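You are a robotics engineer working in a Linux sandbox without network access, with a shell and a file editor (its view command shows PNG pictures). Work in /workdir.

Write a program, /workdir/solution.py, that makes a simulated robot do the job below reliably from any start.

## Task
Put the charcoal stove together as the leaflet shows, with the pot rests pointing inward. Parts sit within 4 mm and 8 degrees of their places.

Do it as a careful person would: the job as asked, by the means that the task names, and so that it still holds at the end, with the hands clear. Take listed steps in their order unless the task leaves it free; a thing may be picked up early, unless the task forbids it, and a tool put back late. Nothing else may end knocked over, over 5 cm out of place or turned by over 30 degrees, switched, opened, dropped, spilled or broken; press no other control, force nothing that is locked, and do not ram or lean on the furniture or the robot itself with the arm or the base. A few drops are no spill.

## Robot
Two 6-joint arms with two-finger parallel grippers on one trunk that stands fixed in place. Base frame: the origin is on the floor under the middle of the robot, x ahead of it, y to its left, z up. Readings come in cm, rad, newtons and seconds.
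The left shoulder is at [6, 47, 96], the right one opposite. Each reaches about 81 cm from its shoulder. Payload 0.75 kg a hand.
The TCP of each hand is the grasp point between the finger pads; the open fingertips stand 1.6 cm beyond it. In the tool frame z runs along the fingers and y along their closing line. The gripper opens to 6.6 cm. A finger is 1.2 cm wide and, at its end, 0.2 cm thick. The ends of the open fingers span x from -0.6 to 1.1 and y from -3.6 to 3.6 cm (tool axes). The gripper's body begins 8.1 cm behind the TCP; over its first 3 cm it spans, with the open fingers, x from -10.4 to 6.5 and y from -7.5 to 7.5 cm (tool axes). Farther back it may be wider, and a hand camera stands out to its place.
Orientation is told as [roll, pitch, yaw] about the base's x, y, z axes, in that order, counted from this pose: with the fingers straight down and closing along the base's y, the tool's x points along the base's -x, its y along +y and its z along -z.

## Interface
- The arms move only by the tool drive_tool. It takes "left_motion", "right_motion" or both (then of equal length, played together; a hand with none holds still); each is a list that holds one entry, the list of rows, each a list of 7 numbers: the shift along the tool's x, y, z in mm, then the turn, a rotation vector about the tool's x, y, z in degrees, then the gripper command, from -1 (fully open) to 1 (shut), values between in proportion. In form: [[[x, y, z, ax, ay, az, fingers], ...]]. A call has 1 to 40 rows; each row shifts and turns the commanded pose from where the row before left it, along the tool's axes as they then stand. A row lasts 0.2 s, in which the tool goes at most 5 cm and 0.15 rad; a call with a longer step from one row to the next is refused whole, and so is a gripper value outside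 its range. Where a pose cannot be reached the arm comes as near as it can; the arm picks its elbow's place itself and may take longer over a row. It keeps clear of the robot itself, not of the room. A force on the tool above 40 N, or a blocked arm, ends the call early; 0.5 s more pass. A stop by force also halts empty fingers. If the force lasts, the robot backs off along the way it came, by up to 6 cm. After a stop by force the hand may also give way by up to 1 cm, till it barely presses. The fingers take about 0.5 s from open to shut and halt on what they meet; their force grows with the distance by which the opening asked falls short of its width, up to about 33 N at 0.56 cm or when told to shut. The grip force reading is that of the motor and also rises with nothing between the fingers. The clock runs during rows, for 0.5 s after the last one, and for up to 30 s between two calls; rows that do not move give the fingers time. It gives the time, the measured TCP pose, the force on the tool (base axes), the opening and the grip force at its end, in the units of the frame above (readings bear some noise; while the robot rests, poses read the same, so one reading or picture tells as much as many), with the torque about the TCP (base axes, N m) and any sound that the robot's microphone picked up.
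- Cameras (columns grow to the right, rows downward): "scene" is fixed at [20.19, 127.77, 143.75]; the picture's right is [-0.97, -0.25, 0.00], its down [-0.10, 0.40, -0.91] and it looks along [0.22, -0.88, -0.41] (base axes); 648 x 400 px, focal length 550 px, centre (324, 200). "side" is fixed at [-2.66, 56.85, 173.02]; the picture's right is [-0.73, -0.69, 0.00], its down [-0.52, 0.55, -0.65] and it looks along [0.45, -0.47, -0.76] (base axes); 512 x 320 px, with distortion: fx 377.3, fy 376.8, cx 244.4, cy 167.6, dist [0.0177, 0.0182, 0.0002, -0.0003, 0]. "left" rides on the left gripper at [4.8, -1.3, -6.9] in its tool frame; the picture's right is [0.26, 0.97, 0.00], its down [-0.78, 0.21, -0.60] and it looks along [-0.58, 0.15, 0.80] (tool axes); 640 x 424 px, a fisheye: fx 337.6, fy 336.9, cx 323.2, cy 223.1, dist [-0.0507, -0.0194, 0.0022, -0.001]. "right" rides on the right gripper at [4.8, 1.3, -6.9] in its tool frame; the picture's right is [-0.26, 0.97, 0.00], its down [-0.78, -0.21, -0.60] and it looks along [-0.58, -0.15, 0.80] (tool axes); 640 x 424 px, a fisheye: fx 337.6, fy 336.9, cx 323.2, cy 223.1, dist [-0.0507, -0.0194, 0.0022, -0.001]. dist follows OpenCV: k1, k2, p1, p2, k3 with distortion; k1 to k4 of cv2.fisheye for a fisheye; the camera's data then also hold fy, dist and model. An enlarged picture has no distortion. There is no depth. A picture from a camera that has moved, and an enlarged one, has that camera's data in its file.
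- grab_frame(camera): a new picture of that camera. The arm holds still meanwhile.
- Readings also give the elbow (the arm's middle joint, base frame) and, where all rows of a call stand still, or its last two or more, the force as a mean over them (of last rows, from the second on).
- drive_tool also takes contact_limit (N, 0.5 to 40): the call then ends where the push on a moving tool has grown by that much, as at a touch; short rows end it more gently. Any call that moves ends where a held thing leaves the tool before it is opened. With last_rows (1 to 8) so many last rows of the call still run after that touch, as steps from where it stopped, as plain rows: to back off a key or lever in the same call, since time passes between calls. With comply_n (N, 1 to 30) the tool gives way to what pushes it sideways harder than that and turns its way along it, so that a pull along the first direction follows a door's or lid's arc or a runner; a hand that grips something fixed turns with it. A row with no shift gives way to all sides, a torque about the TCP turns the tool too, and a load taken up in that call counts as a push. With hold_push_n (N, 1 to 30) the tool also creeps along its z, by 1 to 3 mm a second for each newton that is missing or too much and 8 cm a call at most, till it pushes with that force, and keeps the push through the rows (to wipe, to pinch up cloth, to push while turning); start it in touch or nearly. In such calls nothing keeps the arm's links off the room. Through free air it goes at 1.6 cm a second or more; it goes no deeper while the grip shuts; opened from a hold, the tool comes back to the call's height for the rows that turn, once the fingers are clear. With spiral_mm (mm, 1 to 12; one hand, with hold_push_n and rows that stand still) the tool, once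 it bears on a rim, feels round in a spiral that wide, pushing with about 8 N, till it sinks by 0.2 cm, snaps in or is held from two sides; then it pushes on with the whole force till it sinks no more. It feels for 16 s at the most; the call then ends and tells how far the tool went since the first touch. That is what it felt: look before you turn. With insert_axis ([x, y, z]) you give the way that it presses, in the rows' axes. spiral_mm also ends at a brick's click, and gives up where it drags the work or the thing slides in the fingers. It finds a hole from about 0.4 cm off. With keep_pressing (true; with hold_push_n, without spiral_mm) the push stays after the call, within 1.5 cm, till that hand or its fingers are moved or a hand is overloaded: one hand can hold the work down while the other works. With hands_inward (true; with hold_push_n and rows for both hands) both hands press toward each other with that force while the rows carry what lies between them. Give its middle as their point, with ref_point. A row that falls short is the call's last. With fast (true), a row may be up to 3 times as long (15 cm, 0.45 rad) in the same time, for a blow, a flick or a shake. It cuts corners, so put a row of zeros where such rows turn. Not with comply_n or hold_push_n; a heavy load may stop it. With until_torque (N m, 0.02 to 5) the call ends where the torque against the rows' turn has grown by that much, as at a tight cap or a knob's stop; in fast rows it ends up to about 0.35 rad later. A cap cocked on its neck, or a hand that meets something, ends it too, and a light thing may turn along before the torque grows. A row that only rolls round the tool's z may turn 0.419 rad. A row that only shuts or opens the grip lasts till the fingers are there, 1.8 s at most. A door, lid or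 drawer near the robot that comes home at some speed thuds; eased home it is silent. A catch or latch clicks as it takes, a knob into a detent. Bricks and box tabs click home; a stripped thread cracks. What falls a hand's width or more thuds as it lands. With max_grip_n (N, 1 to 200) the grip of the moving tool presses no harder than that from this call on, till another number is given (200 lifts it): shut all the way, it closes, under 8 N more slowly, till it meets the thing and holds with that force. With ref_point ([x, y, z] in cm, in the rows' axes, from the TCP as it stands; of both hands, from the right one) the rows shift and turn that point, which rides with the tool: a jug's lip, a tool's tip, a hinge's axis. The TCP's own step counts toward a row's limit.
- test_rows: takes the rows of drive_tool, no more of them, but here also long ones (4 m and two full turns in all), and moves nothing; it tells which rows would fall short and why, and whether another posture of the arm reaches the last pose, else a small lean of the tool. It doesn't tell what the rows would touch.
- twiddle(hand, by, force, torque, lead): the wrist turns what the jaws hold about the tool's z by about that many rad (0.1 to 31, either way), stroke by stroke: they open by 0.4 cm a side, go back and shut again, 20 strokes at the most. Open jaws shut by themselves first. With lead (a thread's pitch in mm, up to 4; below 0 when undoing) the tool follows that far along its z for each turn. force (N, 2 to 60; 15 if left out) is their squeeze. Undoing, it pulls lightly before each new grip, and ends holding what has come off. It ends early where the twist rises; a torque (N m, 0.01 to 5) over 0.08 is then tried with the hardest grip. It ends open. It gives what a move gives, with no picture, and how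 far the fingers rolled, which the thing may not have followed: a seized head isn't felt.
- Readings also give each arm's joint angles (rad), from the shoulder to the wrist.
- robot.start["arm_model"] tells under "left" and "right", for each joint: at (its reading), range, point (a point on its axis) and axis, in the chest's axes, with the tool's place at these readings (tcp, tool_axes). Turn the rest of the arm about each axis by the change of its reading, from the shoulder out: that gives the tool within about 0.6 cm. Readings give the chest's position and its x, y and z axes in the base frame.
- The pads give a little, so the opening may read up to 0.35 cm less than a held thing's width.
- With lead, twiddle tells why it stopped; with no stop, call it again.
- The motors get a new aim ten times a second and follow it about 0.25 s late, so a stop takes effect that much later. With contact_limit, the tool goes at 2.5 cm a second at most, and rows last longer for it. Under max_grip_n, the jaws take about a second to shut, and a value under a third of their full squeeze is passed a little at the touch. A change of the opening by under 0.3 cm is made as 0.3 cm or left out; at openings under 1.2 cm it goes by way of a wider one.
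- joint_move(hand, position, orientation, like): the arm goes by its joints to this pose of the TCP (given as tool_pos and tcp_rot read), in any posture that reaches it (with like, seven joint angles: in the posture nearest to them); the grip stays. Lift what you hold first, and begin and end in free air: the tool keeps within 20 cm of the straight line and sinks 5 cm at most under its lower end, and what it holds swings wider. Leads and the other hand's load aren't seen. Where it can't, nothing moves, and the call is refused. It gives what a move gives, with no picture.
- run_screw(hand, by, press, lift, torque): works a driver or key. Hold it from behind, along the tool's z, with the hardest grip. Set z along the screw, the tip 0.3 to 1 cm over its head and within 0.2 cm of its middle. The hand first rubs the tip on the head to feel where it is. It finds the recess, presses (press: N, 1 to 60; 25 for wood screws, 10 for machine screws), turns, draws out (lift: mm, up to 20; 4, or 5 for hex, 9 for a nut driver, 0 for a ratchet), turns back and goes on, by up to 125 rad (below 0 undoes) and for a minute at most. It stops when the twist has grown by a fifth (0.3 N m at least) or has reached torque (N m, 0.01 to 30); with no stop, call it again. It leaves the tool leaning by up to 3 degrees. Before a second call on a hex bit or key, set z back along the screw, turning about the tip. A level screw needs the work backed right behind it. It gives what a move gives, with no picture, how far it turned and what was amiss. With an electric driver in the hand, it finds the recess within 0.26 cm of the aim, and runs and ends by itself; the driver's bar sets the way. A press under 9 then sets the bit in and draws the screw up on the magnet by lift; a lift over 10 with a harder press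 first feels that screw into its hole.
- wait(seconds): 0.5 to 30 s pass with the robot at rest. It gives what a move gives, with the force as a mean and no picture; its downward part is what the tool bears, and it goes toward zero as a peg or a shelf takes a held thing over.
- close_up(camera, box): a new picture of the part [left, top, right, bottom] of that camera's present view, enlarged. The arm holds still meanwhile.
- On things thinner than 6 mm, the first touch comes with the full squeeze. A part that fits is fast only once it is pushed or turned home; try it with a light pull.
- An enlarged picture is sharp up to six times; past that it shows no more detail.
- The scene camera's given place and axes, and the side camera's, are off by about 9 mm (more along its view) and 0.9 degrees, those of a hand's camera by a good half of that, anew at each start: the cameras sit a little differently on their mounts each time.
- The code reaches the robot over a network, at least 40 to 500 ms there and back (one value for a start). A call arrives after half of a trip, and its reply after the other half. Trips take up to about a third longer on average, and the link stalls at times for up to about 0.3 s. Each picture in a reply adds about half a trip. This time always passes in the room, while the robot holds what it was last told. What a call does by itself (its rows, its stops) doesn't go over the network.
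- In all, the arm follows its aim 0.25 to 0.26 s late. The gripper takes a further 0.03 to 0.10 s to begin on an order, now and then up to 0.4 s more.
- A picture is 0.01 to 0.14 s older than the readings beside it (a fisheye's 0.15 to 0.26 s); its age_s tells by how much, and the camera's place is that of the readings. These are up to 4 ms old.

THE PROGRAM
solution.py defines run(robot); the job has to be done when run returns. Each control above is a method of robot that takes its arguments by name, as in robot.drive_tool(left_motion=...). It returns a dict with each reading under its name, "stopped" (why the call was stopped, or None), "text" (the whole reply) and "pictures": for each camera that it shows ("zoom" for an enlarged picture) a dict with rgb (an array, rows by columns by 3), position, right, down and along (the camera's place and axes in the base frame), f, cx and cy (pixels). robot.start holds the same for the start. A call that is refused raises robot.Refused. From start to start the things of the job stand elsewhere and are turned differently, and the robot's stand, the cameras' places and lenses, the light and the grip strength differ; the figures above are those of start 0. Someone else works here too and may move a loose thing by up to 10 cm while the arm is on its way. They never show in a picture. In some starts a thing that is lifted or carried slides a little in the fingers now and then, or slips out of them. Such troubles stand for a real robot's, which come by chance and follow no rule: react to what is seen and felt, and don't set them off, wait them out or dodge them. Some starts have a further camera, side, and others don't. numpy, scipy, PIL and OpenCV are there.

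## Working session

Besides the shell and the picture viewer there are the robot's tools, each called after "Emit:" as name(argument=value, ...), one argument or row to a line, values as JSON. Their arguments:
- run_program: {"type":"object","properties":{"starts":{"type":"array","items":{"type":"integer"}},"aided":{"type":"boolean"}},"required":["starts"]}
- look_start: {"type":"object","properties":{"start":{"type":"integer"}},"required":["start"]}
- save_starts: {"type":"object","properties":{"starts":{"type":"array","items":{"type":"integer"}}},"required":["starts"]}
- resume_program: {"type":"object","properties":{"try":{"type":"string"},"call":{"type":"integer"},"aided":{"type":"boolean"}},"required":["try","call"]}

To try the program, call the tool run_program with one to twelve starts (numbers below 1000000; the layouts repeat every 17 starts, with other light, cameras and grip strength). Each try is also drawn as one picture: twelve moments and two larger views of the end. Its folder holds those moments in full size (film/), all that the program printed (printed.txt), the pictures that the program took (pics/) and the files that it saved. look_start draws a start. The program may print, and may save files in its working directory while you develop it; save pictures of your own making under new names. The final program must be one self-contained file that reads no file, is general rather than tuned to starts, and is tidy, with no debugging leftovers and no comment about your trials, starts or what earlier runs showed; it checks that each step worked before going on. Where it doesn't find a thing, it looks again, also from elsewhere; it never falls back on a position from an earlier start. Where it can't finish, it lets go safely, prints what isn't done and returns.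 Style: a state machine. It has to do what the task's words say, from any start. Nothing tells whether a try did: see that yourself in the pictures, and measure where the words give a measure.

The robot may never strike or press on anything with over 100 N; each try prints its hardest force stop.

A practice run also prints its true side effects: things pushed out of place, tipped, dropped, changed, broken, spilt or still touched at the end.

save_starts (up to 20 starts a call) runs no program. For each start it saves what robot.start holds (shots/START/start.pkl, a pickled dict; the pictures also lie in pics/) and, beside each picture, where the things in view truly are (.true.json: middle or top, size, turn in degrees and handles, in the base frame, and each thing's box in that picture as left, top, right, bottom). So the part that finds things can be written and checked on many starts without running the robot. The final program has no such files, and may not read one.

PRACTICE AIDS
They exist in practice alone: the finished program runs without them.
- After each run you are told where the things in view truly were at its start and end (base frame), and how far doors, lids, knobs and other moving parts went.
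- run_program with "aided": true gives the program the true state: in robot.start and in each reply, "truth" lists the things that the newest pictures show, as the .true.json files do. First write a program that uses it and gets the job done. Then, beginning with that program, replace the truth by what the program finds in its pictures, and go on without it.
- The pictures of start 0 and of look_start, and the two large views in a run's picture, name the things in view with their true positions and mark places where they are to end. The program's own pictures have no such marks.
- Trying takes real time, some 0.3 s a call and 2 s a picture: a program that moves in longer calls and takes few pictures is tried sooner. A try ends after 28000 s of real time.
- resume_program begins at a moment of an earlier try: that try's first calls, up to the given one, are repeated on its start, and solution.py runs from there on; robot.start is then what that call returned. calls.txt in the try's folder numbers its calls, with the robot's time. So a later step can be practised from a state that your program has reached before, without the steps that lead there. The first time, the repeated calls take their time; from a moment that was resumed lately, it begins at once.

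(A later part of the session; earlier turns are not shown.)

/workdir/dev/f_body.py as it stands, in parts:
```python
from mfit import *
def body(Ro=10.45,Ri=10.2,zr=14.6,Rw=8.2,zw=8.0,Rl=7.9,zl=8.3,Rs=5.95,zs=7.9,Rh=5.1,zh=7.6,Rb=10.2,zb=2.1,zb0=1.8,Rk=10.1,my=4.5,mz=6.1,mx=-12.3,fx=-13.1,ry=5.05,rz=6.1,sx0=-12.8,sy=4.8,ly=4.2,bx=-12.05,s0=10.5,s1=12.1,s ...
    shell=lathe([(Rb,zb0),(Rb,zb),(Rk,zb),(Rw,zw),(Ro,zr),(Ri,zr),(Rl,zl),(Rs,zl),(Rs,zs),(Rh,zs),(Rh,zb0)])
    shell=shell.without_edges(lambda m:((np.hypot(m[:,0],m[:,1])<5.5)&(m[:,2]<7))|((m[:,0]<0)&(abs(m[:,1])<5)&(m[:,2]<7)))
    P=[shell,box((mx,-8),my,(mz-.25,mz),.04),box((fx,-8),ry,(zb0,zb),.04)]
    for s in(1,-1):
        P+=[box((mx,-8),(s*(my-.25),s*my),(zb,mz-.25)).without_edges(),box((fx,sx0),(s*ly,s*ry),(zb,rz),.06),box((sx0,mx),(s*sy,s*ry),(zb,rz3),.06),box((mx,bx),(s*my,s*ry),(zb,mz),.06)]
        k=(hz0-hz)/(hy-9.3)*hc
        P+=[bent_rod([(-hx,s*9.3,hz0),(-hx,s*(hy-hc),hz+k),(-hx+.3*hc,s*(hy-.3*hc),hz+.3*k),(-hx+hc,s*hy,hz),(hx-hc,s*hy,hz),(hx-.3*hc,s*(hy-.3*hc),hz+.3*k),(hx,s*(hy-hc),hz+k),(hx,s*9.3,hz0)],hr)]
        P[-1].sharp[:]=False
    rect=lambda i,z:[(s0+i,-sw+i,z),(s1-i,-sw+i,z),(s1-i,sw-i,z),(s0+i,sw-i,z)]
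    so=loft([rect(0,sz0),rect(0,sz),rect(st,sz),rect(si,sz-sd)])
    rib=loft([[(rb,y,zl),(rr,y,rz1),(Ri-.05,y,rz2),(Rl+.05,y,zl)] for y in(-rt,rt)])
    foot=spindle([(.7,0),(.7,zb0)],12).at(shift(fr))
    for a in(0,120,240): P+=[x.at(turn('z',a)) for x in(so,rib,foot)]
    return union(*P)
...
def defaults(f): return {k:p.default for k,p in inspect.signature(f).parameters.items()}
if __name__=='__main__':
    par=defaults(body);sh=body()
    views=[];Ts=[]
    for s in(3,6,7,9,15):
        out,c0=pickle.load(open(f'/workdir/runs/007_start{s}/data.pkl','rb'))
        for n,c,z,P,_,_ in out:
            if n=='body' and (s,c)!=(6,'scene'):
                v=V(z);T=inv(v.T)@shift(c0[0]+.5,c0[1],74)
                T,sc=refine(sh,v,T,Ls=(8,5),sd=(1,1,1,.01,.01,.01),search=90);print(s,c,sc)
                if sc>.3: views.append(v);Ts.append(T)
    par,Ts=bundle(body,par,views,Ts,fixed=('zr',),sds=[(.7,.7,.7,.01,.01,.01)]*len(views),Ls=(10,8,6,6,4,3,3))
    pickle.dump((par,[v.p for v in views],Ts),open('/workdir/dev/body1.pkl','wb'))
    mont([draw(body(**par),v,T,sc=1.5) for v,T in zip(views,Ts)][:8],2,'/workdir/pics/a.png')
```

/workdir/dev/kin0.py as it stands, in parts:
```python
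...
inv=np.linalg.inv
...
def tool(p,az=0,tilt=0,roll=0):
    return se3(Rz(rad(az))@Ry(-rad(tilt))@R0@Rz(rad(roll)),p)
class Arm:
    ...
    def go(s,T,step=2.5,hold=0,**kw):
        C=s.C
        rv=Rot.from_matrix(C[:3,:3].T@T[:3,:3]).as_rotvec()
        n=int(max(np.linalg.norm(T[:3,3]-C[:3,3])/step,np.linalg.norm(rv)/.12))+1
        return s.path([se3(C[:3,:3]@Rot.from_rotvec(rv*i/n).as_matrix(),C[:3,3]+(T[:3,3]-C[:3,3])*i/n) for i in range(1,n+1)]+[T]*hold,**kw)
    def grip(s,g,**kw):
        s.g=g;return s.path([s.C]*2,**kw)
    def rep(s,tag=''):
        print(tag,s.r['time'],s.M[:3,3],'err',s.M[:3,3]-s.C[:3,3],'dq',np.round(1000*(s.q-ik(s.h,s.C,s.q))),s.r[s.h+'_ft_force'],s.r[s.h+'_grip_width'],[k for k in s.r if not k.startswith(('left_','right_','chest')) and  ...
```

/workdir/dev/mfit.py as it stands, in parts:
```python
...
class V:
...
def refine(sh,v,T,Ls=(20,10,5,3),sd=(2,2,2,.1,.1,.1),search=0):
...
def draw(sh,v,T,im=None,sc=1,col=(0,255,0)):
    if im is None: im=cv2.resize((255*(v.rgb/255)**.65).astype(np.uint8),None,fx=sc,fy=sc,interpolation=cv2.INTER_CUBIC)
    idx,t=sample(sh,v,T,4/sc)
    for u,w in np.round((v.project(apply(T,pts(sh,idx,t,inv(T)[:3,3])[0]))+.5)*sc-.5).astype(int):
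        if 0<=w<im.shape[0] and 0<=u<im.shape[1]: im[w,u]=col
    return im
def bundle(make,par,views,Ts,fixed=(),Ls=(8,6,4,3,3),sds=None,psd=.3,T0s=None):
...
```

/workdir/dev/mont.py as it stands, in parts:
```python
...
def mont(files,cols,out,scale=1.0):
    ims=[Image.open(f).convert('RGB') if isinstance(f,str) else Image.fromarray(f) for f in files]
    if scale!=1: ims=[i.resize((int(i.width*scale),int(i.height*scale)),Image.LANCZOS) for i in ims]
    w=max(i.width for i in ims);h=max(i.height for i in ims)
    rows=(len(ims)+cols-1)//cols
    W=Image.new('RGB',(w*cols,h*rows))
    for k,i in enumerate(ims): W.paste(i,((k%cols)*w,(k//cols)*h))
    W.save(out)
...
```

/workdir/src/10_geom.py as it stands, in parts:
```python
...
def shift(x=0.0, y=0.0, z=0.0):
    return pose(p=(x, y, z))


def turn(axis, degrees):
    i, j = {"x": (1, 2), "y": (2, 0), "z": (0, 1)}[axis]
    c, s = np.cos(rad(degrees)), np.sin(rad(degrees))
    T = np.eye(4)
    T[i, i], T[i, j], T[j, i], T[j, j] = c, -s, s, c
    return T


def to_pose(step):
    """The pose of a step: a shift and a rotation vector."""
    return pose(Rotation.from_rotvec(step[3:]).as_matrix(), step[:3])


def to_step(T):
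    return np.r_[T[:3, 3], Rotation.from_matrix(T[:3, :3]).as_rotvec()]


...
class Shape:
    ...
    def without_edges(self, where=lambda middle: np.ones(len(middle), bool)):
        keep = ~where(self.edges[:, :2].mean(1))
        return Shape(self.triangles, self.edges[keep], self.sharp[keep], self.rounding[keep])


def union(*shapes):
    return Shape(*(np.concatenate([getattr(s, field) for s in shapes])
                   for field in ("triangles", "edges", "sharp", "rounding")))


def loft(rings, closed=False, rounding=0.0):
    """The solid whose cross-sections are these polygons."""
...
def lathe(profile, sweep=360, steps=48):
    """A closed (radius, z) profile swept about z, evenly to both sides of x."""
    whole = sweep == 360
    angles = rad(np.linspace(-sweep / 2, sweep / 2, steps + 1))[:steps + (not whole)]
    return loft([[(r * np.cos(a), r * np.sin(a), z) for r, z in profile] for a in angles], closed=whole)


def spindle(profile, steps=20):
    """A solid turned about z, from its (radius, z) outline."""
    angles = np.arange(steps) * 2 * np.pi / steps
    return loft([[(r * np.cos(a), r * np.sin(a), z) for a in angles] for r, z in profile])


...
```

View /workdir/pics/a.png

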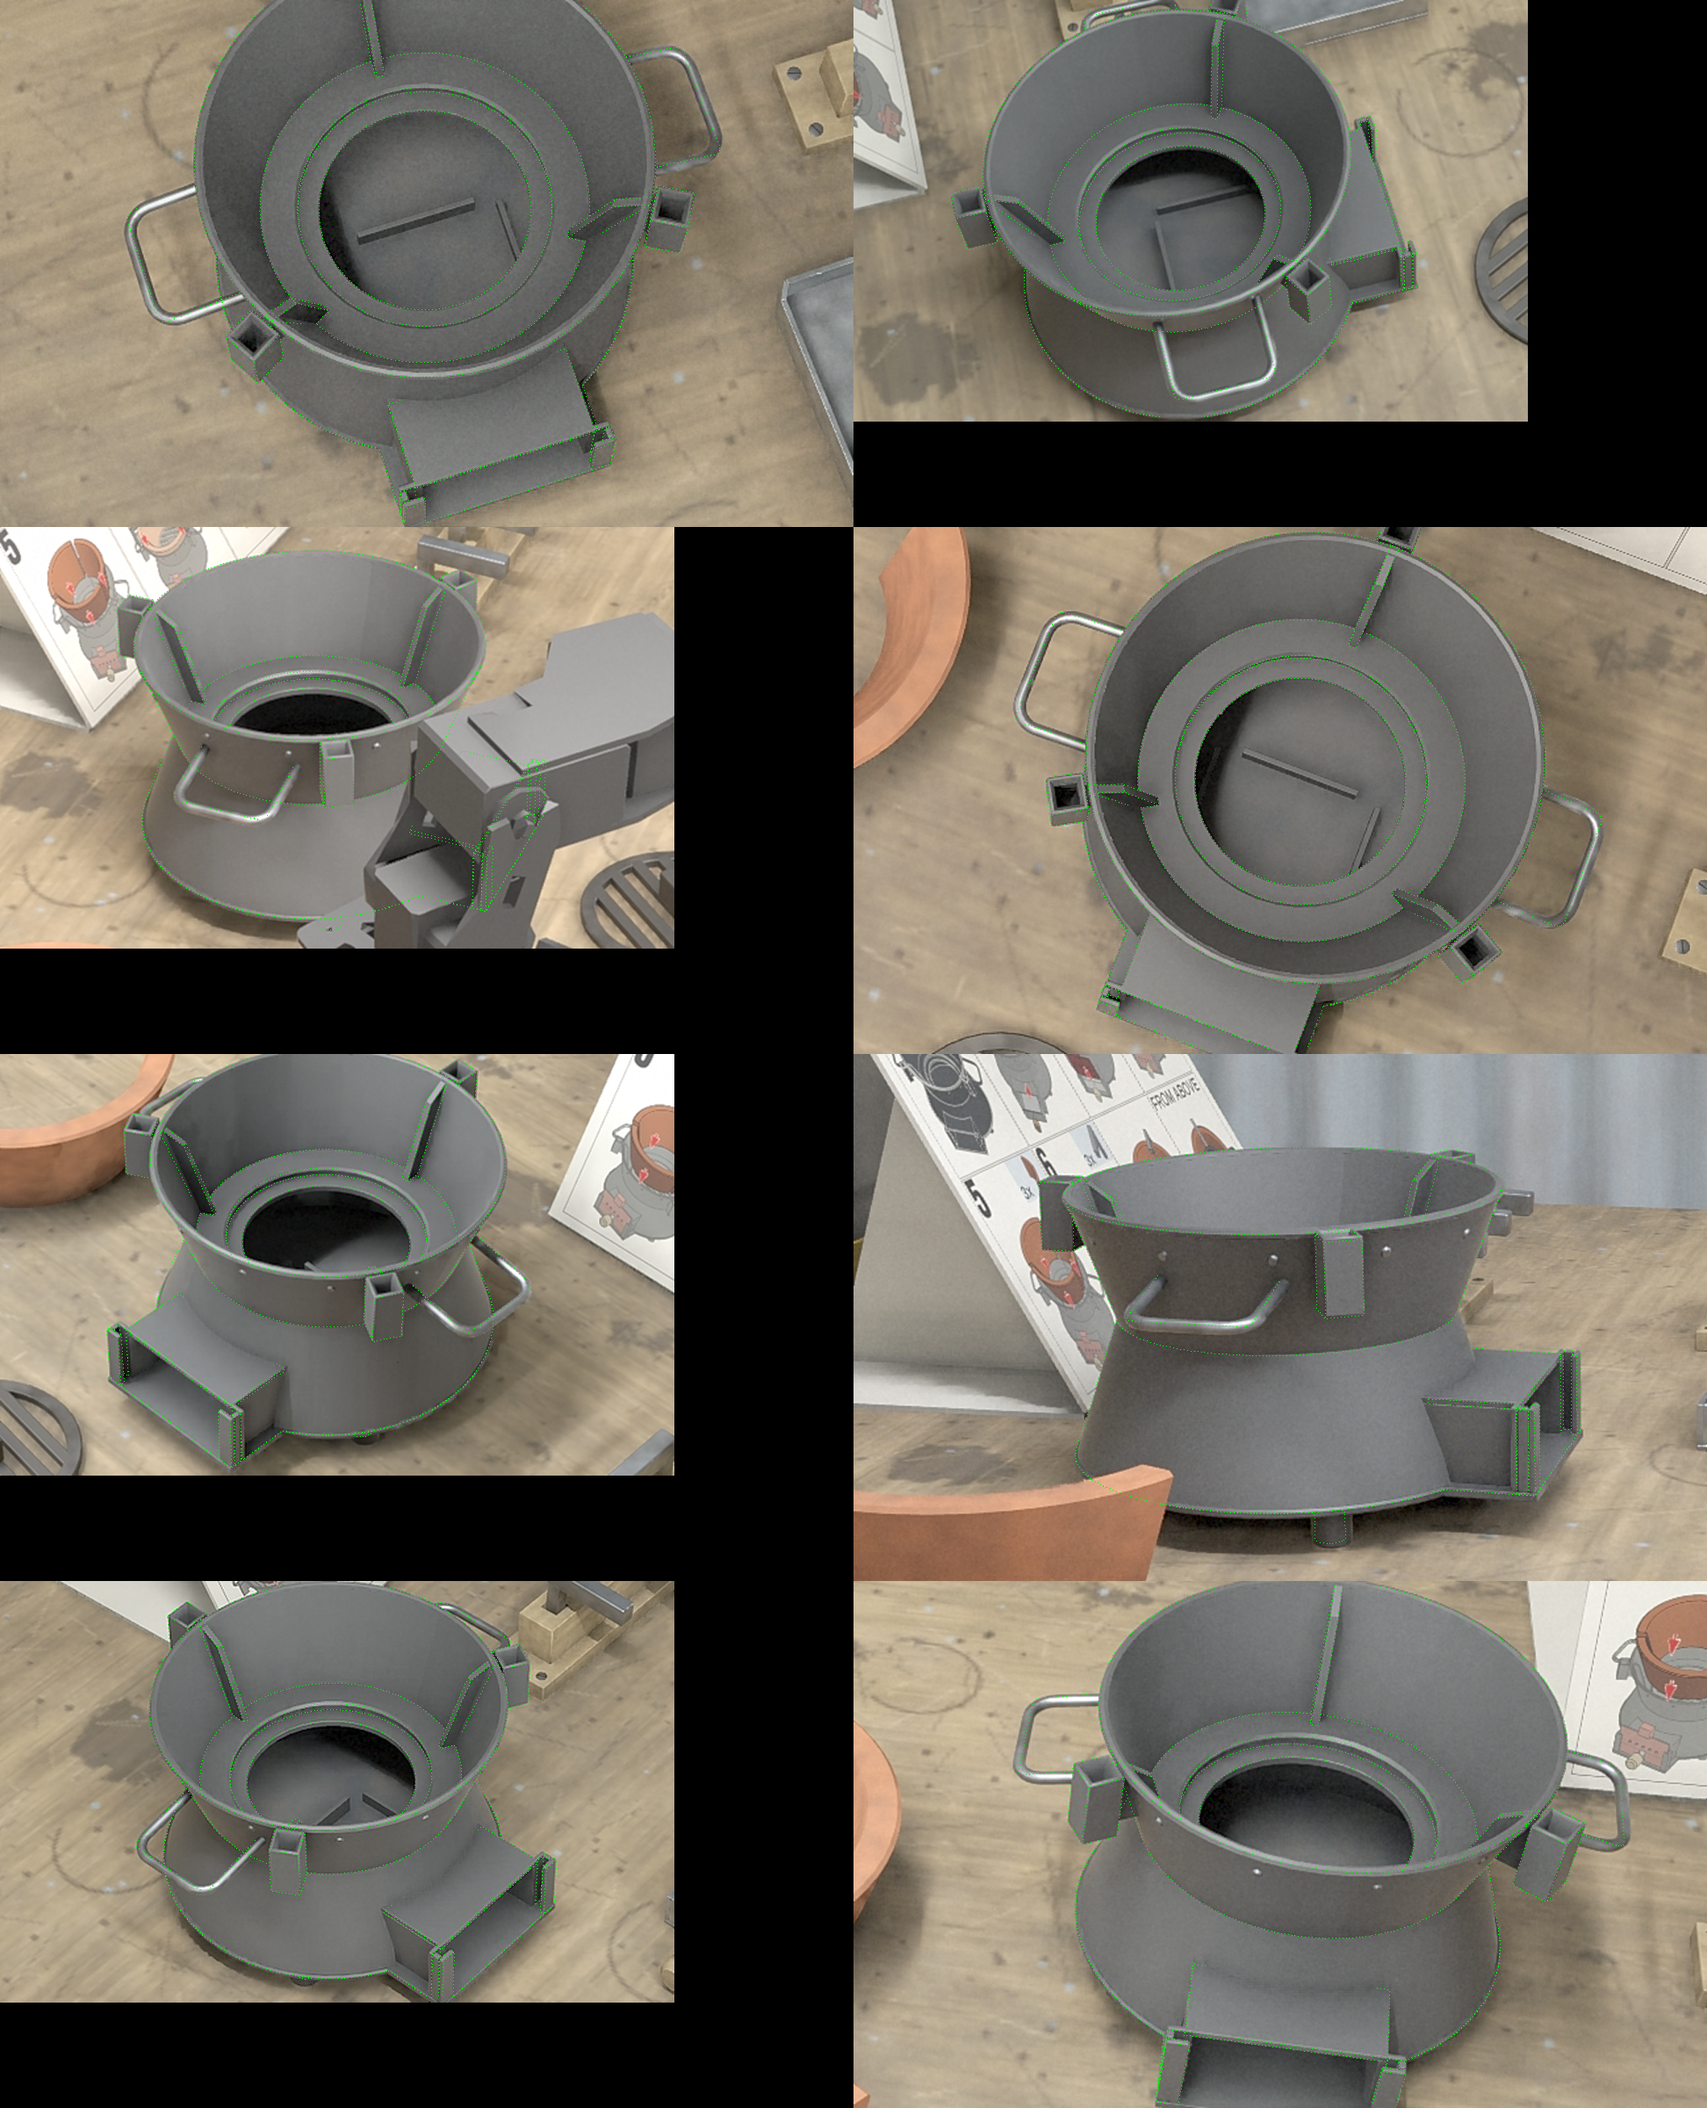

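```bash
cd /workdir/dev; python3 - <<'E'
s=open('f_body.py').read()
i=s.index('def body(');j=s.index('):\n',i)
s=s[:i]+"def body(Ro=10.42,zo=14.48,Ri=10.14,zr=14.6,Rw=8.04,zw=8.6,Rl=7.76,zl=8.6,Rs=6.0,zs=8.1,Rh=5.0,Rb=10.4,zb=2.15,zb0=1.85,Rk=10.25,my=4.42,mz=6.05,mx=-12.3,fx=-13.1,ry=5.15,rz=6.05,sx0=-12.8,sy=4.85,ly=4.2,bx=-12.05,s0=10.45,s1=12.1,sw=.84,sz=14.58,sz0=11.26,st=.08,si=.24,sd=.3,rt=.19,rb=6.9,rr=8.9,rz1=13.9,rz2=14.6,rr2=9.9,hx=2.8,hz=11.42,hy=13.65,hz0=12.45,hr=.33,hc=.9,fr=8.1,rz3=6.05,Rs2=6.0"+s[j:]
s=s.replace('(Ro,zr)','(Ro,zo)').replace('(Ri-.05,y,rz2)','(rr2,y,rz2)').replace('(Rs,zs)','(Rs2,zs)')
s=s[:s.index("if __name__")]+'''
if __name__=='__main__':
    par=defaults(body);sh=body()
    _,ps,Ts=pickle.load(open('/workdir/dev/body1.pkl','rb'));views=[V(p) for p in ps];names=['f']*len(ps)
    sds=[(.5,.5,.5,.01,.01,.01)]*len(ps)
    Ts=[refine(sh,v,T,Ls=(4,3),sd=sds[0])[0] for v,T in zip(views,Ts)]
    for s in(3,6):
        out,c0=pickle.load(open(f'/workdir/runs/007_start{s}/data.pkl','rb'));W=shift(c0[0]+.5,c0[1],74);E=np.eye(4)
        for n,c,z,P,_,_ in out:
            if n=='body': continue
            v=V(z)
            if 'z' not in n:
                rng=np.random.default_rng(0)
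                T,sc=max((refine(sh,v,to_pose(rng.normal(size=6)*[.3,.3,.3,.03,.03,.02]*(k>0))@E@inv(v.T)@W,Ls=(20,10,5,3)) for k in range(8 if n=='v0' else 3)),key=lambda x:x[1])
                E=T@inv(W)@v.T;e=to_step(inv(E));print(s,n,round(sc,2),e[:3],np.degrees(e[3:]));Tz=T
            else: Tz,sc=refine(sh,v,T,Ls=(8,5),sd=(.05,.05,.05,.002,.002,.002))
            views.append(v);Ts.append(Tz);names.append((s,n));sds.append((.03,.03,.03,.002,.002,.002) if 'z' in n else (1,1,1,.1,.1,.1))
    par,Ts=bundle(body,par,views,Ts,fixed=('zr','fx','s1'),sds=sds,Ls=(4,4,4,4,3,3),psd=.05)
    pickle.dump((par,[v.p for v in views],Ts,names,sds),open('/workdir/dev/body2.pkl','wb'))
    mont([draw(body(**par),v,T) for v,T,n in zip(views,Ts,names) if n in [(3,k) for k in('v1z0','v3z1','v5z0','v5z1','v7z0','v2z1')]],3,'/workdir/pics/a.png')
'''
open('f_body.py','w').write(s)
E
time python3 f_body.py
```

```text
3 v0 0.65 [-0.58  0.59  1.67] [ 1.36 -0.18 -1.17]
3 v1 0.58 [0.01 1.63 1.9 ] [ 1.31 -1.27 -1.94]
3 v2 0.65 [-0.59  0.7   1.58] [ 1.49 -0.94 -1.29]
3 v3 0.57 [-0.27  0.81  1.7 ] [ 0.99 -0.42 -1.49]
3 v4 0.56 [-0.29  0.86  1.58] [ 1.22 -0.33 -1.41]
3 v5 0.59 [-0.44  0.64  1.29] [ 1.86  0.74 -0.56]
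3 v6 0.7 [-0.91  0.6   1.8 ] [ 2.49  1.9  -0.09]
3 v7 0.71 [0.01 0.87 1.42] [ 2.36 -0.28 -1.1 ]
3 v8 0.69 [-0.39  0.69  1.12] [1.65 1.95 0.42]
3 v9 0.68 [-0.02  0.47  1.19] [1.41 1.56 0.73]
6 v0 0.65 [ 0.12  0.25 -0.79] [-0.22 -0.49 -2.86]
6 v1 0.66 [ 0.25  0.57 -1.  ] [ 1.17  0.87 -1.49]
6 v2 0.6 [ 0.04  0.85 -1.12] [ 0.82  0.19 -2.57]
6 v3 0.58 [ 0.18  0.31 -0.64] [-0.03 -0.6  -2.22]
6 v4 0.6 [ 0.22  0.33 -0.76] [-0.14 -0.83 -2.15]
6 v5 0.57 [ 0.29  0.39 -0.72] [-1.08 -0.82 -2.05]
6 v6 0.71 [ 0.54  0.72 -0.53] [-0.74 -1.18 -2.52]
6 v7 0.71 [ 0.27  1.12 -0.62] [ 0.11 -0.58 -2.22]
6 v8 0.65 [ 0.19  0.61 -0.77] [-1.25  0.28 -1.65]
6 v9 0.67 [ 0.15  0.63 -0.93] [-1.04  0.94 -1.93]
[0.71 0.68 0.55 0.73 0.69 0.63 0.7  0.67 0.69 0.6  0.63 0.4  0.63 0.52 0.45 0.62 0.63 0.48 0.56 0.61 0.56 0.56 0.6  0.52 0.37 0.59 0.52 0.57 0.65 0.66 0.6  0.63 0.4  0.54 0.6  0.6  0.47 0.62 0.6
 0.38 0.64 0.63 0.54 0.58 0.57 0.41 0.56 0.6  0.53 0.57 0.64 0.52 0.37 0.57 0.53 0.56 0.64 0.65 0.61 0.61 0.44 0.54 0.61 0.59 0.53]
Ro=10.394, zo=14.484, Ri=10.131, Rw=8.052, zw=8.588, Rl=7.769, zl=8.585, Rs=6.016, zs=7.947, Rh=5.036, Rb=10.377, zb=2.080, zb0=1.912, Rk=10.259, my=4.428, mz=6.044, mx=-12.288, ry=5.193, rz=6.062, sx0=-12.791, sy=4.901, ly=4.192, bx=-12.038, s0=10.428, sw=0.827, sz=14.604, sz0=11.238, st=0.080, si=0.245, sd=0.319, rt=0.195, rb=6.875, rr=8.768, rz1=13.806, rz2=14.620, rr2=9.944, hx=2.784, hz=11.353, hy=13.611, hz0=12.369, hr=0.285, hc=0.911, fr=8.100?, rz3=6.057, Rs2=6.113
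real	0m31.720s
user	0m57.866s
sys	0m0.649s
```

View /workdir/pics/a.png

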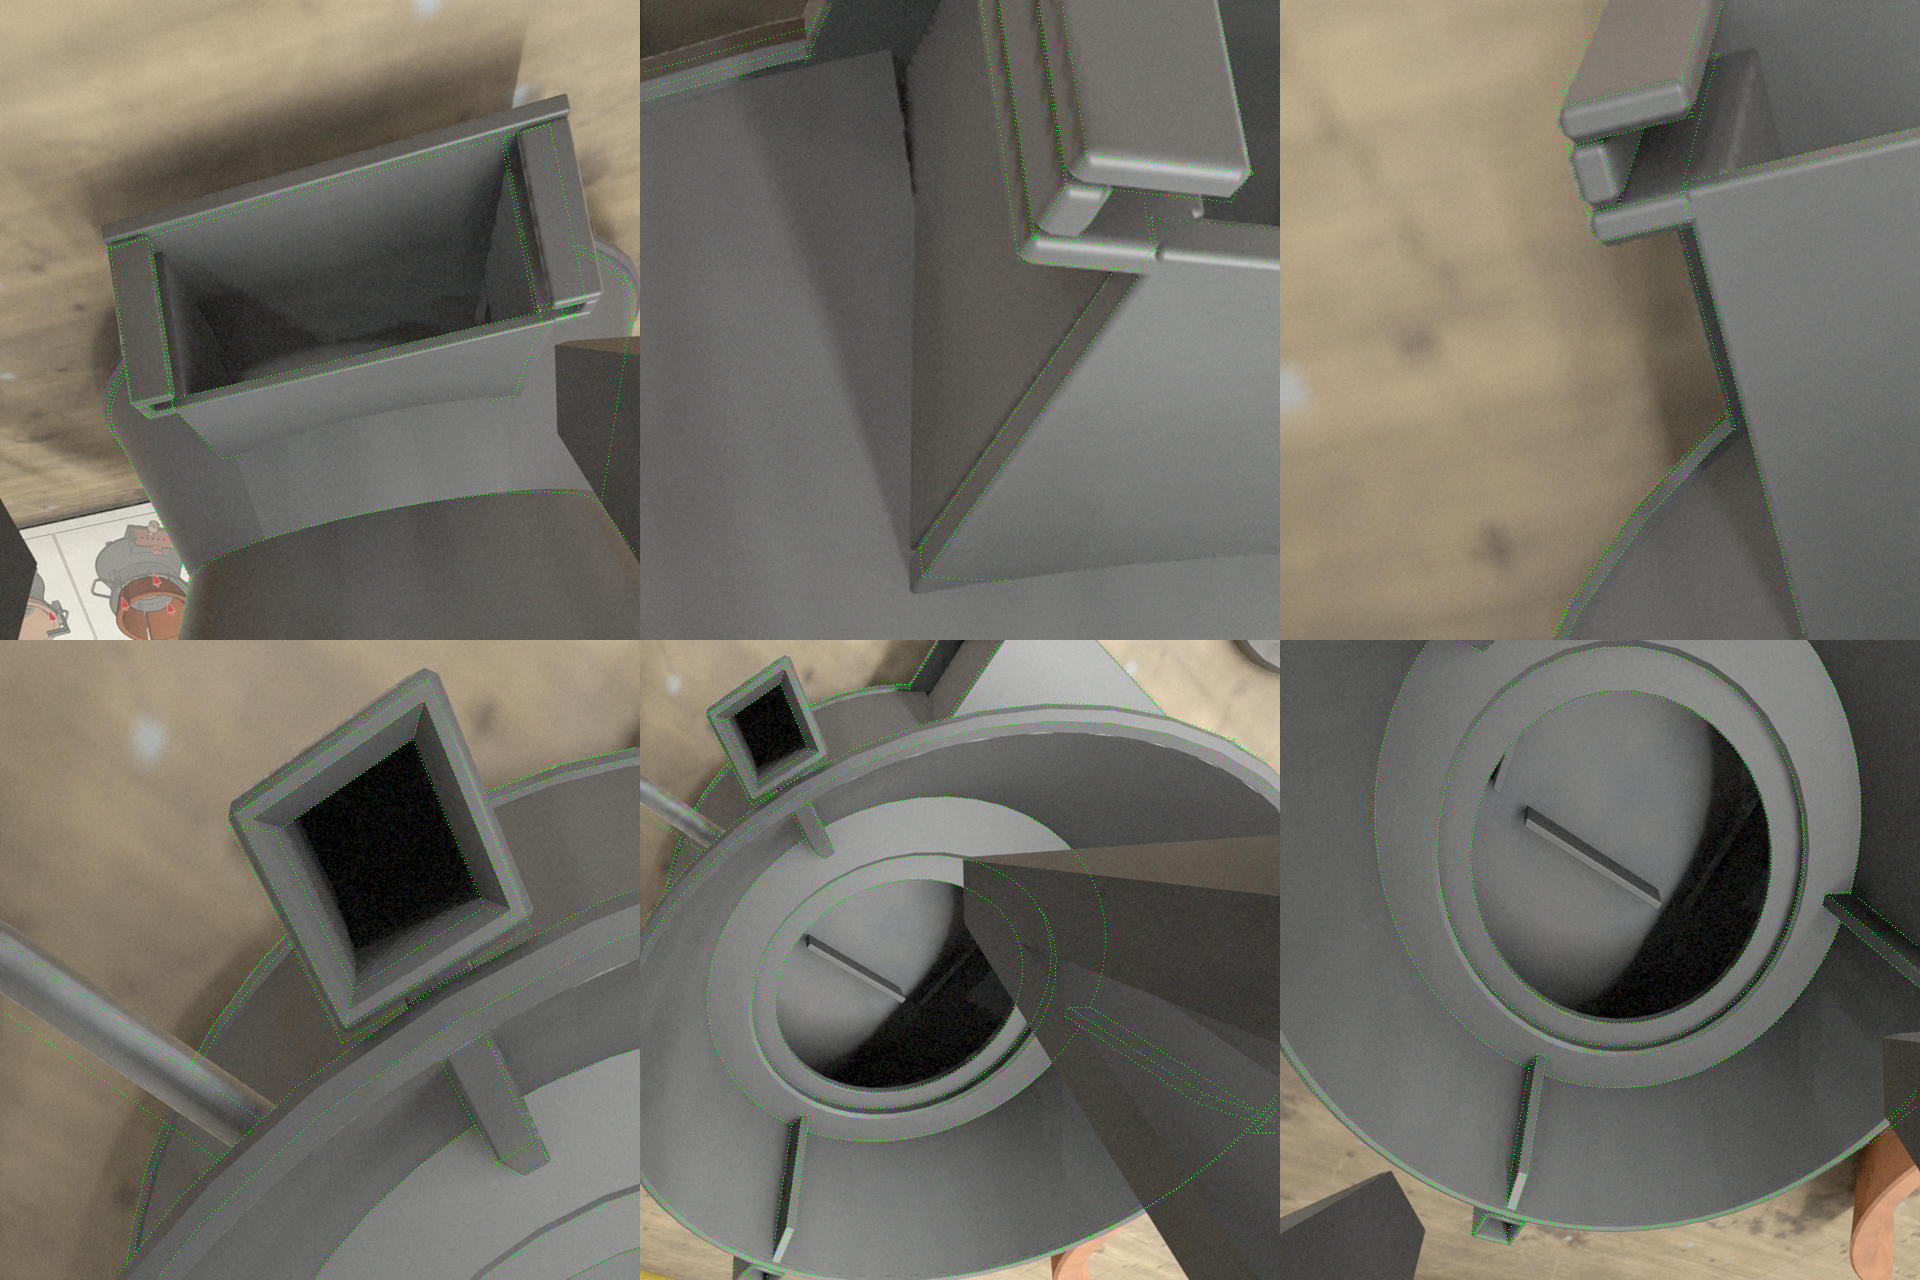

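```bash
cd /workdir/dev; python3 - <<'E'
s=open('f_body.py').read()
s=s.replace('Rs2=6.0','Rs2=5.98,hx0=2.9,sc=11.3,wy=4.15,mz0=5.8').replace('(-hx,s*9.3,hz0)','(-hx0,s*9.3,hz0)').replace('(hx,s*9.3,hz0)','(hx0,s*9.3,hz0)')
s=s.replace("    rect=lambda","    s0,s1=sc-sw,sc+sw\n    rect=lambda").replace('s*(my-.25)','s*wy').replace('mz-.25','mz0').replace('(s*my,s*ry)','(s*ly,s*ry)')
open('f_body.py','w').write(s)
E
cat > f_body3.py <<'E'
from f_body import *
par,ps,Ts,names,sds=pickle.load(open('body2.pkl','rb'));views=[V(p) for p in ps]
par={**defaults(body),**par};par.update(hx=3.0,hx0=3.0,hr=.34,hy=13.64,hz=11.4,hz0=12.45,zb=2.05,zb0=1.78,Rs2=5.98,zs=8.0,Rh=5.0)
par,Ts=bundle(body,par,views,Ts,fixed=('zr','fx','s1','s0','hr','Rs2'),sds=sds,Ls=(5,4,4,3,3,2),psd=.05)
mont([draw(body(**par),v,T) for v,T,n in zip(views,Ts,names) if n in [(3,k) for k in('v5z0','v9','v8')]],3,'/workdir/pics/a.png')
E
python3 f_body3.py | tail -1
cat > f_parts.py <<'E'
from f_body import *
def lining(ri=6.2,ro=7.55,Ri=8.9,Ro=10.2,h=7.6,hi=7.6,sw=1.14): return lathe([(ri,0),(ro,0),(Ro,h),(Ri,hi)],sw*100,16)
def grate(R=5.8,r=5.0,h=.6,pitch=1.8,bw=.35,lx=.5,ly=1.5,H=2.4,hb=.6):
    P=[lathe([(r,0),(R,0),(R,h),(r,h)],steps=32),box(lx,ly,(hb,H),.1)]
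    for k in range(-2,3): P.append(box((k*pitch-bw,k*pitch+bw),np.sqrt(5.3**2-(k*1.8)**2),(0,hb),.04).without_edges(lambda m:abs(m[:,1])>1))
    return union(*P)
def pan(w=3.85,x0=-6.8,x1=6.8,h=2.4,t=.2,cx=.7,cy=.6,k0=-10.4,k1=-8.4,kr=1.1,kz=1.25,sr=.4,kc=.2,fz=.2):
    o=lambda i,z:[(x0+i,-w+i,z),(x1-cx-.4*i,-w+i,z),(x1-i,-w+cy+.4*i,z),(x1-i,w-cy-.4*i,z),(x1-cx-.4*i,w-i,z),(x0+i,w-i,z)]
    return union(loft([o(0,0),o(0,h),o(t,h),o(t,fz)]),spindle([(kr-kc,k0),(kr,k0+kc),(kr,k1-kc),(kr-kc,k1),(sr,k1),(sr,x0)]).at(shift(z=kz)@turn('y',90)))
def shutter(w=4.7,t=.13,h=5.7,kx=.7,ky=1.1,k0=5.6,H=7.4,nw=.6,nh=2.2):
    return union(box(t,w,(nh,h),.03).without_edges(lambda m:m[:,2]<3),box(t,(nw,w),(0,nh),.03).without_edges(lambda m:m[:,2]>1.6),box(t,(-w,-nw),(0,nh),.03).without_edges(lambda m:m[:,2]>1.6),box(kx,ky,(k0,H),.2))
def rest(p=.5,x0=-5.55,x1=.55,w=.6,z0=5.2,H=6.4,py=.5): return union(box(p,py,(0,z0),.08),box((x0,x1),w,(z0,H),.1))
def sstand(bx=2.2,by=6.2,bz=1.2,g=.2,x1=1.2,y1=4.,z1=3.): return union(box(bx,by,(0,bz),.05),box((g,x1),y1,(bz,z1),.05),box((-x1,-g),y1,(bz,z1),.05))
def rstand(bx=2.2,by=10,bz=1.2,x1=1.2,y1=8,z1=4.2): return union(box(bx,by,(0,bz),.05),box(x1,y1,(bz,z1),.05))
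def shutter_all(**k): return union(shutter(**{a:b for a,b in k.items() if a[0]!='_'}).at(shift(z=1.2)),sstand(**{a[1:]:b for a,b in k.items() if a[0]=='_'}))
def rest_all(lean=.03,dx=0,**k): return union(*[rest(**{a:b for a,b in k.items() if a[0]!='_'}).at(shift(dx,y,1.2)@turn('y',-100*lean)) for y in(-6,0,6)],rstand(**{a[1:]:b for a,b in k.items() if a[0]=='_'}))
us=lambda f:{'_'+k:v for k,v in defaults(f).items()}
CFG={'lining':(lining,defaults(lining),lambda t:turn('z',t['yaw'])@shift(-6.8),('hi',)),
'grate':(grate,defaults(grate),lambda t:turn('z',t['yaw']+90),('H','R')),
'pan':(pan,defaults(pan),lambda t:turn('z',t['yaw']+90),('h','k0','x1','t')),
'shutter':(shutter_all,{**defaults(shutter),**us(sstand)},lambda t:np.eye(4),('w','H','kx','t')),
'rest':(rest_all,{**defaults(rest),**us(rstand),'lean':.03,'dx':0},lambda t:shift(2.6),('H','w'))}
if __name__=='__main__':
  ims=[]
  for name in sys.argv[1:]:
    make,par,off,fixed=CFG[name];sh=make(**par);L=[]
    for s in(0,1,3,4,7,9,15):
        out,TT=pickle.load(open(f'/workdir/runs/006_start{s}/data.pkl','rb'))
        for n,c,z,P,_,_ in out:
            if n.startswith(name):
                t=TT[tuple(P)]
                if name=='rest' and P[1]%5: continue
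                v=V(z);T=inv(v.T)@shift(P[0],P[1],74)@off(t)
                T,sc=refine(sh,v,T,Ls=(8,5),sd=(1,1,1,.01,.01,.01),search=90);L.append((sc,v,T))
    L.sort(key=lambda x:-x[0]);print(name,np.array([l[0] for l in L]));L=L[:len(L)*3//4]
    views=[l[1] for l in L]
    par,Ts=bundle(make,par,views,[l[2] for l in L],fixed=fixed,sds=[(.7,.7,.7,.01,.01,.01)]*len(views),Ls=(6,6,5,4,4,3,3))
    ims+=[draw(make(**par),v,T) for v,T in zip(views,Ts)][:3]
  mont(ims,3,'/workdir/pics/b.png')
E
time python3 f_parts.py lining grate pan shutter rest
```

```text
Ro=10.378, zo=14.478, Ri=10.115, Rw=8.049, zw=8.583, Rl=7.758, zl=8.572, Rs=6.026, zs=7.966, Rh=5.031, Rb=10.381, zb=2.044, zb0=1.888, Rk=10.263, my=4.426, mz=6.047, mx=-12.290, ry=5.206, rz=6.050, sx0=-12.793, sy=4.914, ly=4.201, bx=-12.040, sw=0.830, sz=14.608, sz0=11.218, st=0.083, si=0.247, sd=0.315, rt=0.196, rb=6.890, rr=8.706, rz1=13.690, rz2=14.625, rr2=9.929, hx=2.933, hz=11.295, hy=13.617, hz0=12.454, hc=0.967, fr=8.103?, rz3=6.044, hx0=3.039, sc=11.257, wy=4.150?, mz0=5.773
lining [0.67 0.66 0.61 0.61 0.61 0.6  0.59 0.58 0.58 0.56 0.55 0.55 0.55 0.55 0.55 0.54 0.53 0.53 0.53 0.52 0.52 0.51 0.51 0.5  0.5  0.5  0.5  0.5  0.49 0.49 0.48 0.48 0.48 0.47 0.46 0.44 0.4  0.38 0.37
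 0.32 0.21 0.18]
[0.77 0.69 0.7  0.73 0.77 0.7  0.72 0.75 0.72 0.75 0.74 0.78 0.76 0.78 0.72 0.74 0.67 0.77 0.69 0.77 0.71 0.7  0.74 0.69 0.7  0.65 0.78 0.72 0.71 0.74 0.57]
ri=5.699, ro=7.574, Ri=8.624, Ro=10.261, h=7.415, sw=1.135
grate [0.76 0.74 0.73 0.72 0.71 0.71 0.68 0.67 0.67 0.58 0.5  0.46 0.37 0.21]
[0.75 0.73 0.73 0.76 0.73 0.74 0.73 0.73 0.72 0.62]
r=4.980, h=0.571, pitch=1.722, bw=0.388, lx=0.506, ly=1.572, hb=0.558
pan [0.76 0.74 0.7  0.7  0.69 0.68 0.68 0.67 0.64 0.61 0.6  0.58 0.21 0.2 ]
[0.69 0.73 0.72 0.7  0.71 0.73 0.71 0.71 0.66 0.61]
w=3.837, x0=-6.385, cx=0.837, cy=0.580, k1=-8.462, kr=1.116, kz=1.320, sr=0.397, kc=-0.007, fz=0.299
shutter [0.84 0.8  0.77 0.72 0.72 0.71 0.71 0.7  0.69 0.65 0.64 0.63 0.52 0.26]
[0.75 0.74 0.73 0.71 0.7  0.75 0.71 0.7  0.67 0.65]
h=5.613, ky=1.098, k0=5.645, nw=0.599, nh=2.200?, _bx=2.200, _by=6.016, _bz=1.124, _g=0.219, _x1=1.187, _y1=3.979, _z1=2.925
rest [0.72 0.7  0.66 0.66 0.66 0.62 0.62 0.62 0.61 0.57 0.48 0.39 0.29 0.22]
[0.74 0.69 0.69 0.72 0.72 0.73 0.71 0.73 0.72 0.62]
p=0.481, x0=-5.505, x1=0.505, z0=5.109, py=0.490, _bx=2.379, _by=9.968, _bz=1.146, _x1=1.398, _y1=7.967, _z1=4.054, lean=0.032, dx=0.093
real	0m19.237s
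user	0m18.557s
sys	0m0.960s
```

View /workdir/pics/b.png

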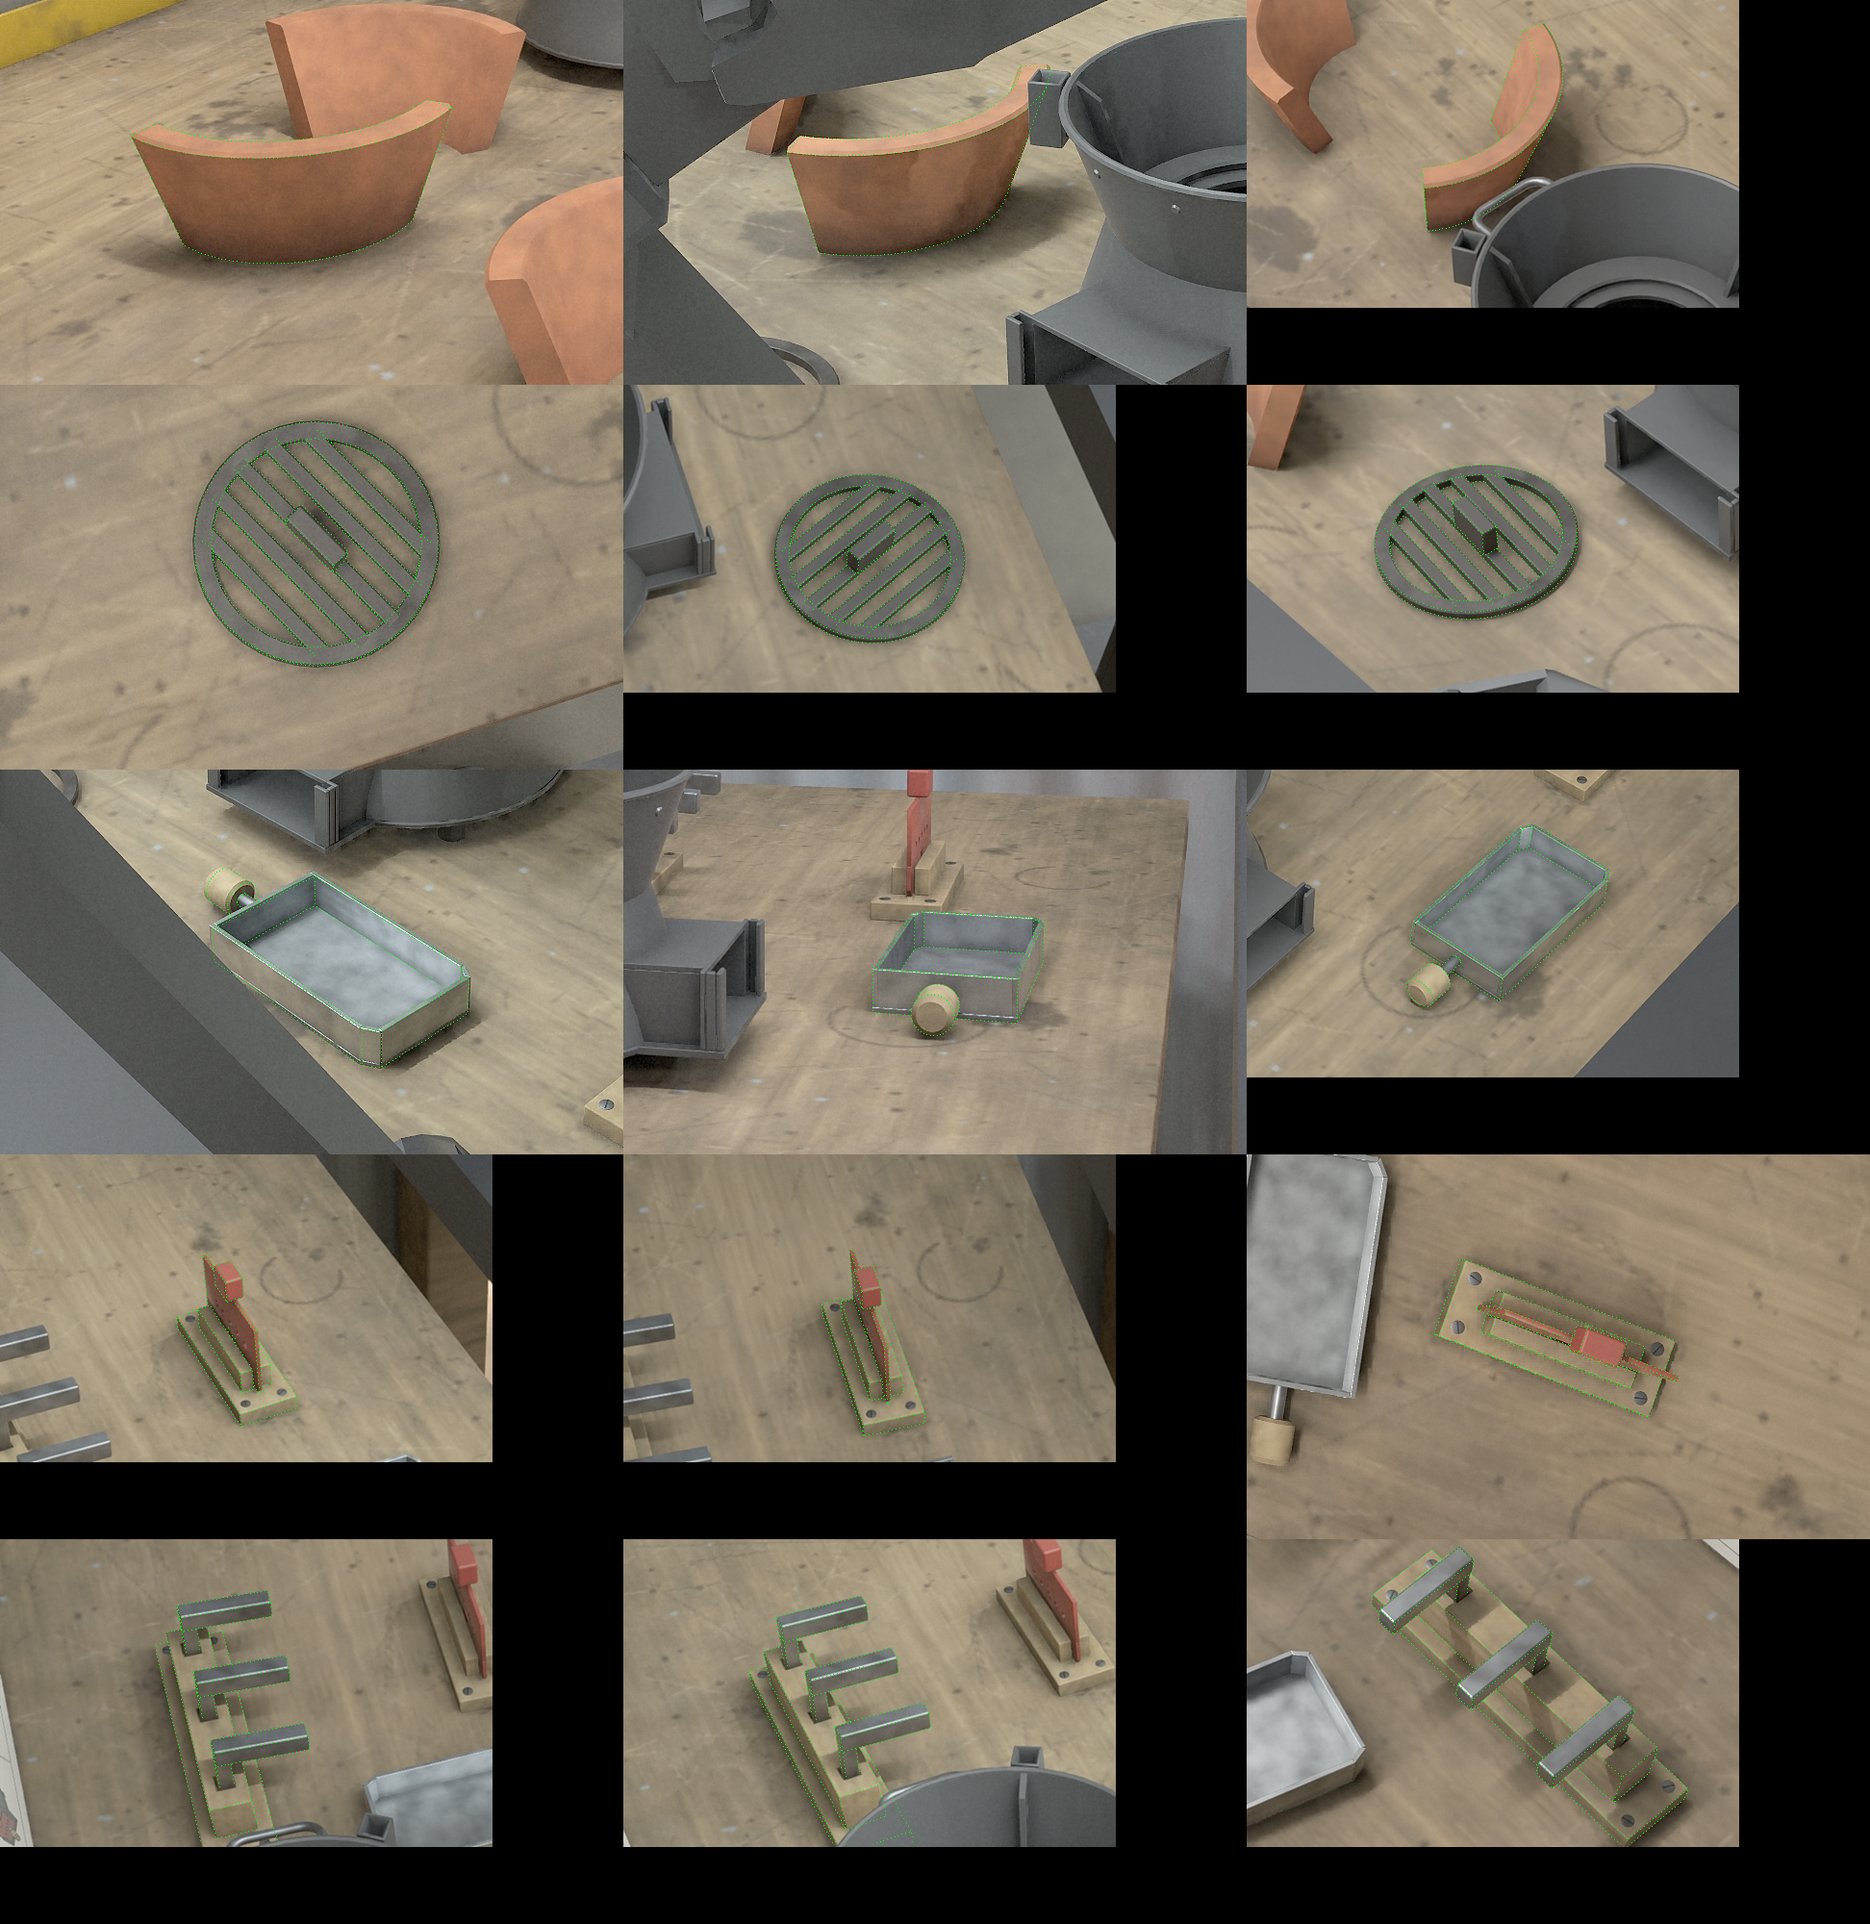

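```bash
cd /workdir; cat dev/kin0.py - > solution.py <<'E'
from PIL import Image
def run(robot):
    A=Arm(robot,'right');B=Arm(robot,'left');S=robot.start
    out=[]
    th=lambda n:[t for t in S['truth'] if t['name'].endswith(n)]
    def keep(n,c,z,P):
        out.append((n,c,z,P,A.r,B.r));Image.fromarray(z['rgb']).save(f'{n}_{c}.png')
    def hz(n,c,t,box=(170,0,470,300)):
        r=robot.grab_frame(camera=c);keep(n,c,r['pictures'][c],t)
        keep(n+'z',c,robot.close_up(camera=c,box=list(box))['pictures']['zoom'],t)
        return r
    for a,s in((A,1),(B,-1)):
        a.go(tool([30,-25*s,105],0))
        a.go(tool([32,-4*s,84],20*s,0))
        for g in(-1,-.5,0,.5,1):
            a.grip(g);a.go(a.C);hz(f'finger{g}',a.h,a.r[a.h+'_grip_width'],(170,60,470,300))
        a.g=-1;a.go(tool([30,-30*s,100],0))
    for a,names in((A,('pan','shutter','rest')),(B,('grate','lining'))):
        for n in names:
            for i,t in enumerate(th(n)):
                if n=='rest' and i!=1: continue
                c=np.array(t['centre']);c[2]=t['foot_top_z'][1]
                for k,(d,az,ti) in enumerate([([-2,0,8],0,15),([-2,-2,4],60,15),([-2,2,4],-70,15)]+([([0,0,4],160,0)] if c[0]<54 else [])):
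                    a.go(tool(c+d,az,ti),hold=3);hz(f'{n}{i}_{k}',a.h,t)
                a.go(tool(c+[-4,0,14],60,0))
        a.go(tool([30,-30 if a is A else 30,100],0))
    pickle.dump(out,open('data.pkl','wb'))
    A.g=1
    A.go(tool([42,-11,88],45,35));A.go(tool([42.5,-9,79],45,35));A.rep()
    for k in range(1,8):
        A.go(tool([42.5+k*.9,-9+2*k,79],45,35+2*k),step=.5);A.rep()
    A.go(tool([38,-4,82],45,45));A.go(tool([42,-10,78.5],45,45));print(hz('e',A.h,None)['truth'][-2:])
    for k in range(1,6):
        A.go(tool([42+k*2,-10+2*k,78.5],45,45),step=.5);A.rep()
    A.go(tool([42,-10,86],45,45));A.go(tool([42,-10,98],45,25));hz('f',A.h,None)
E
```

```text
(no output)
```

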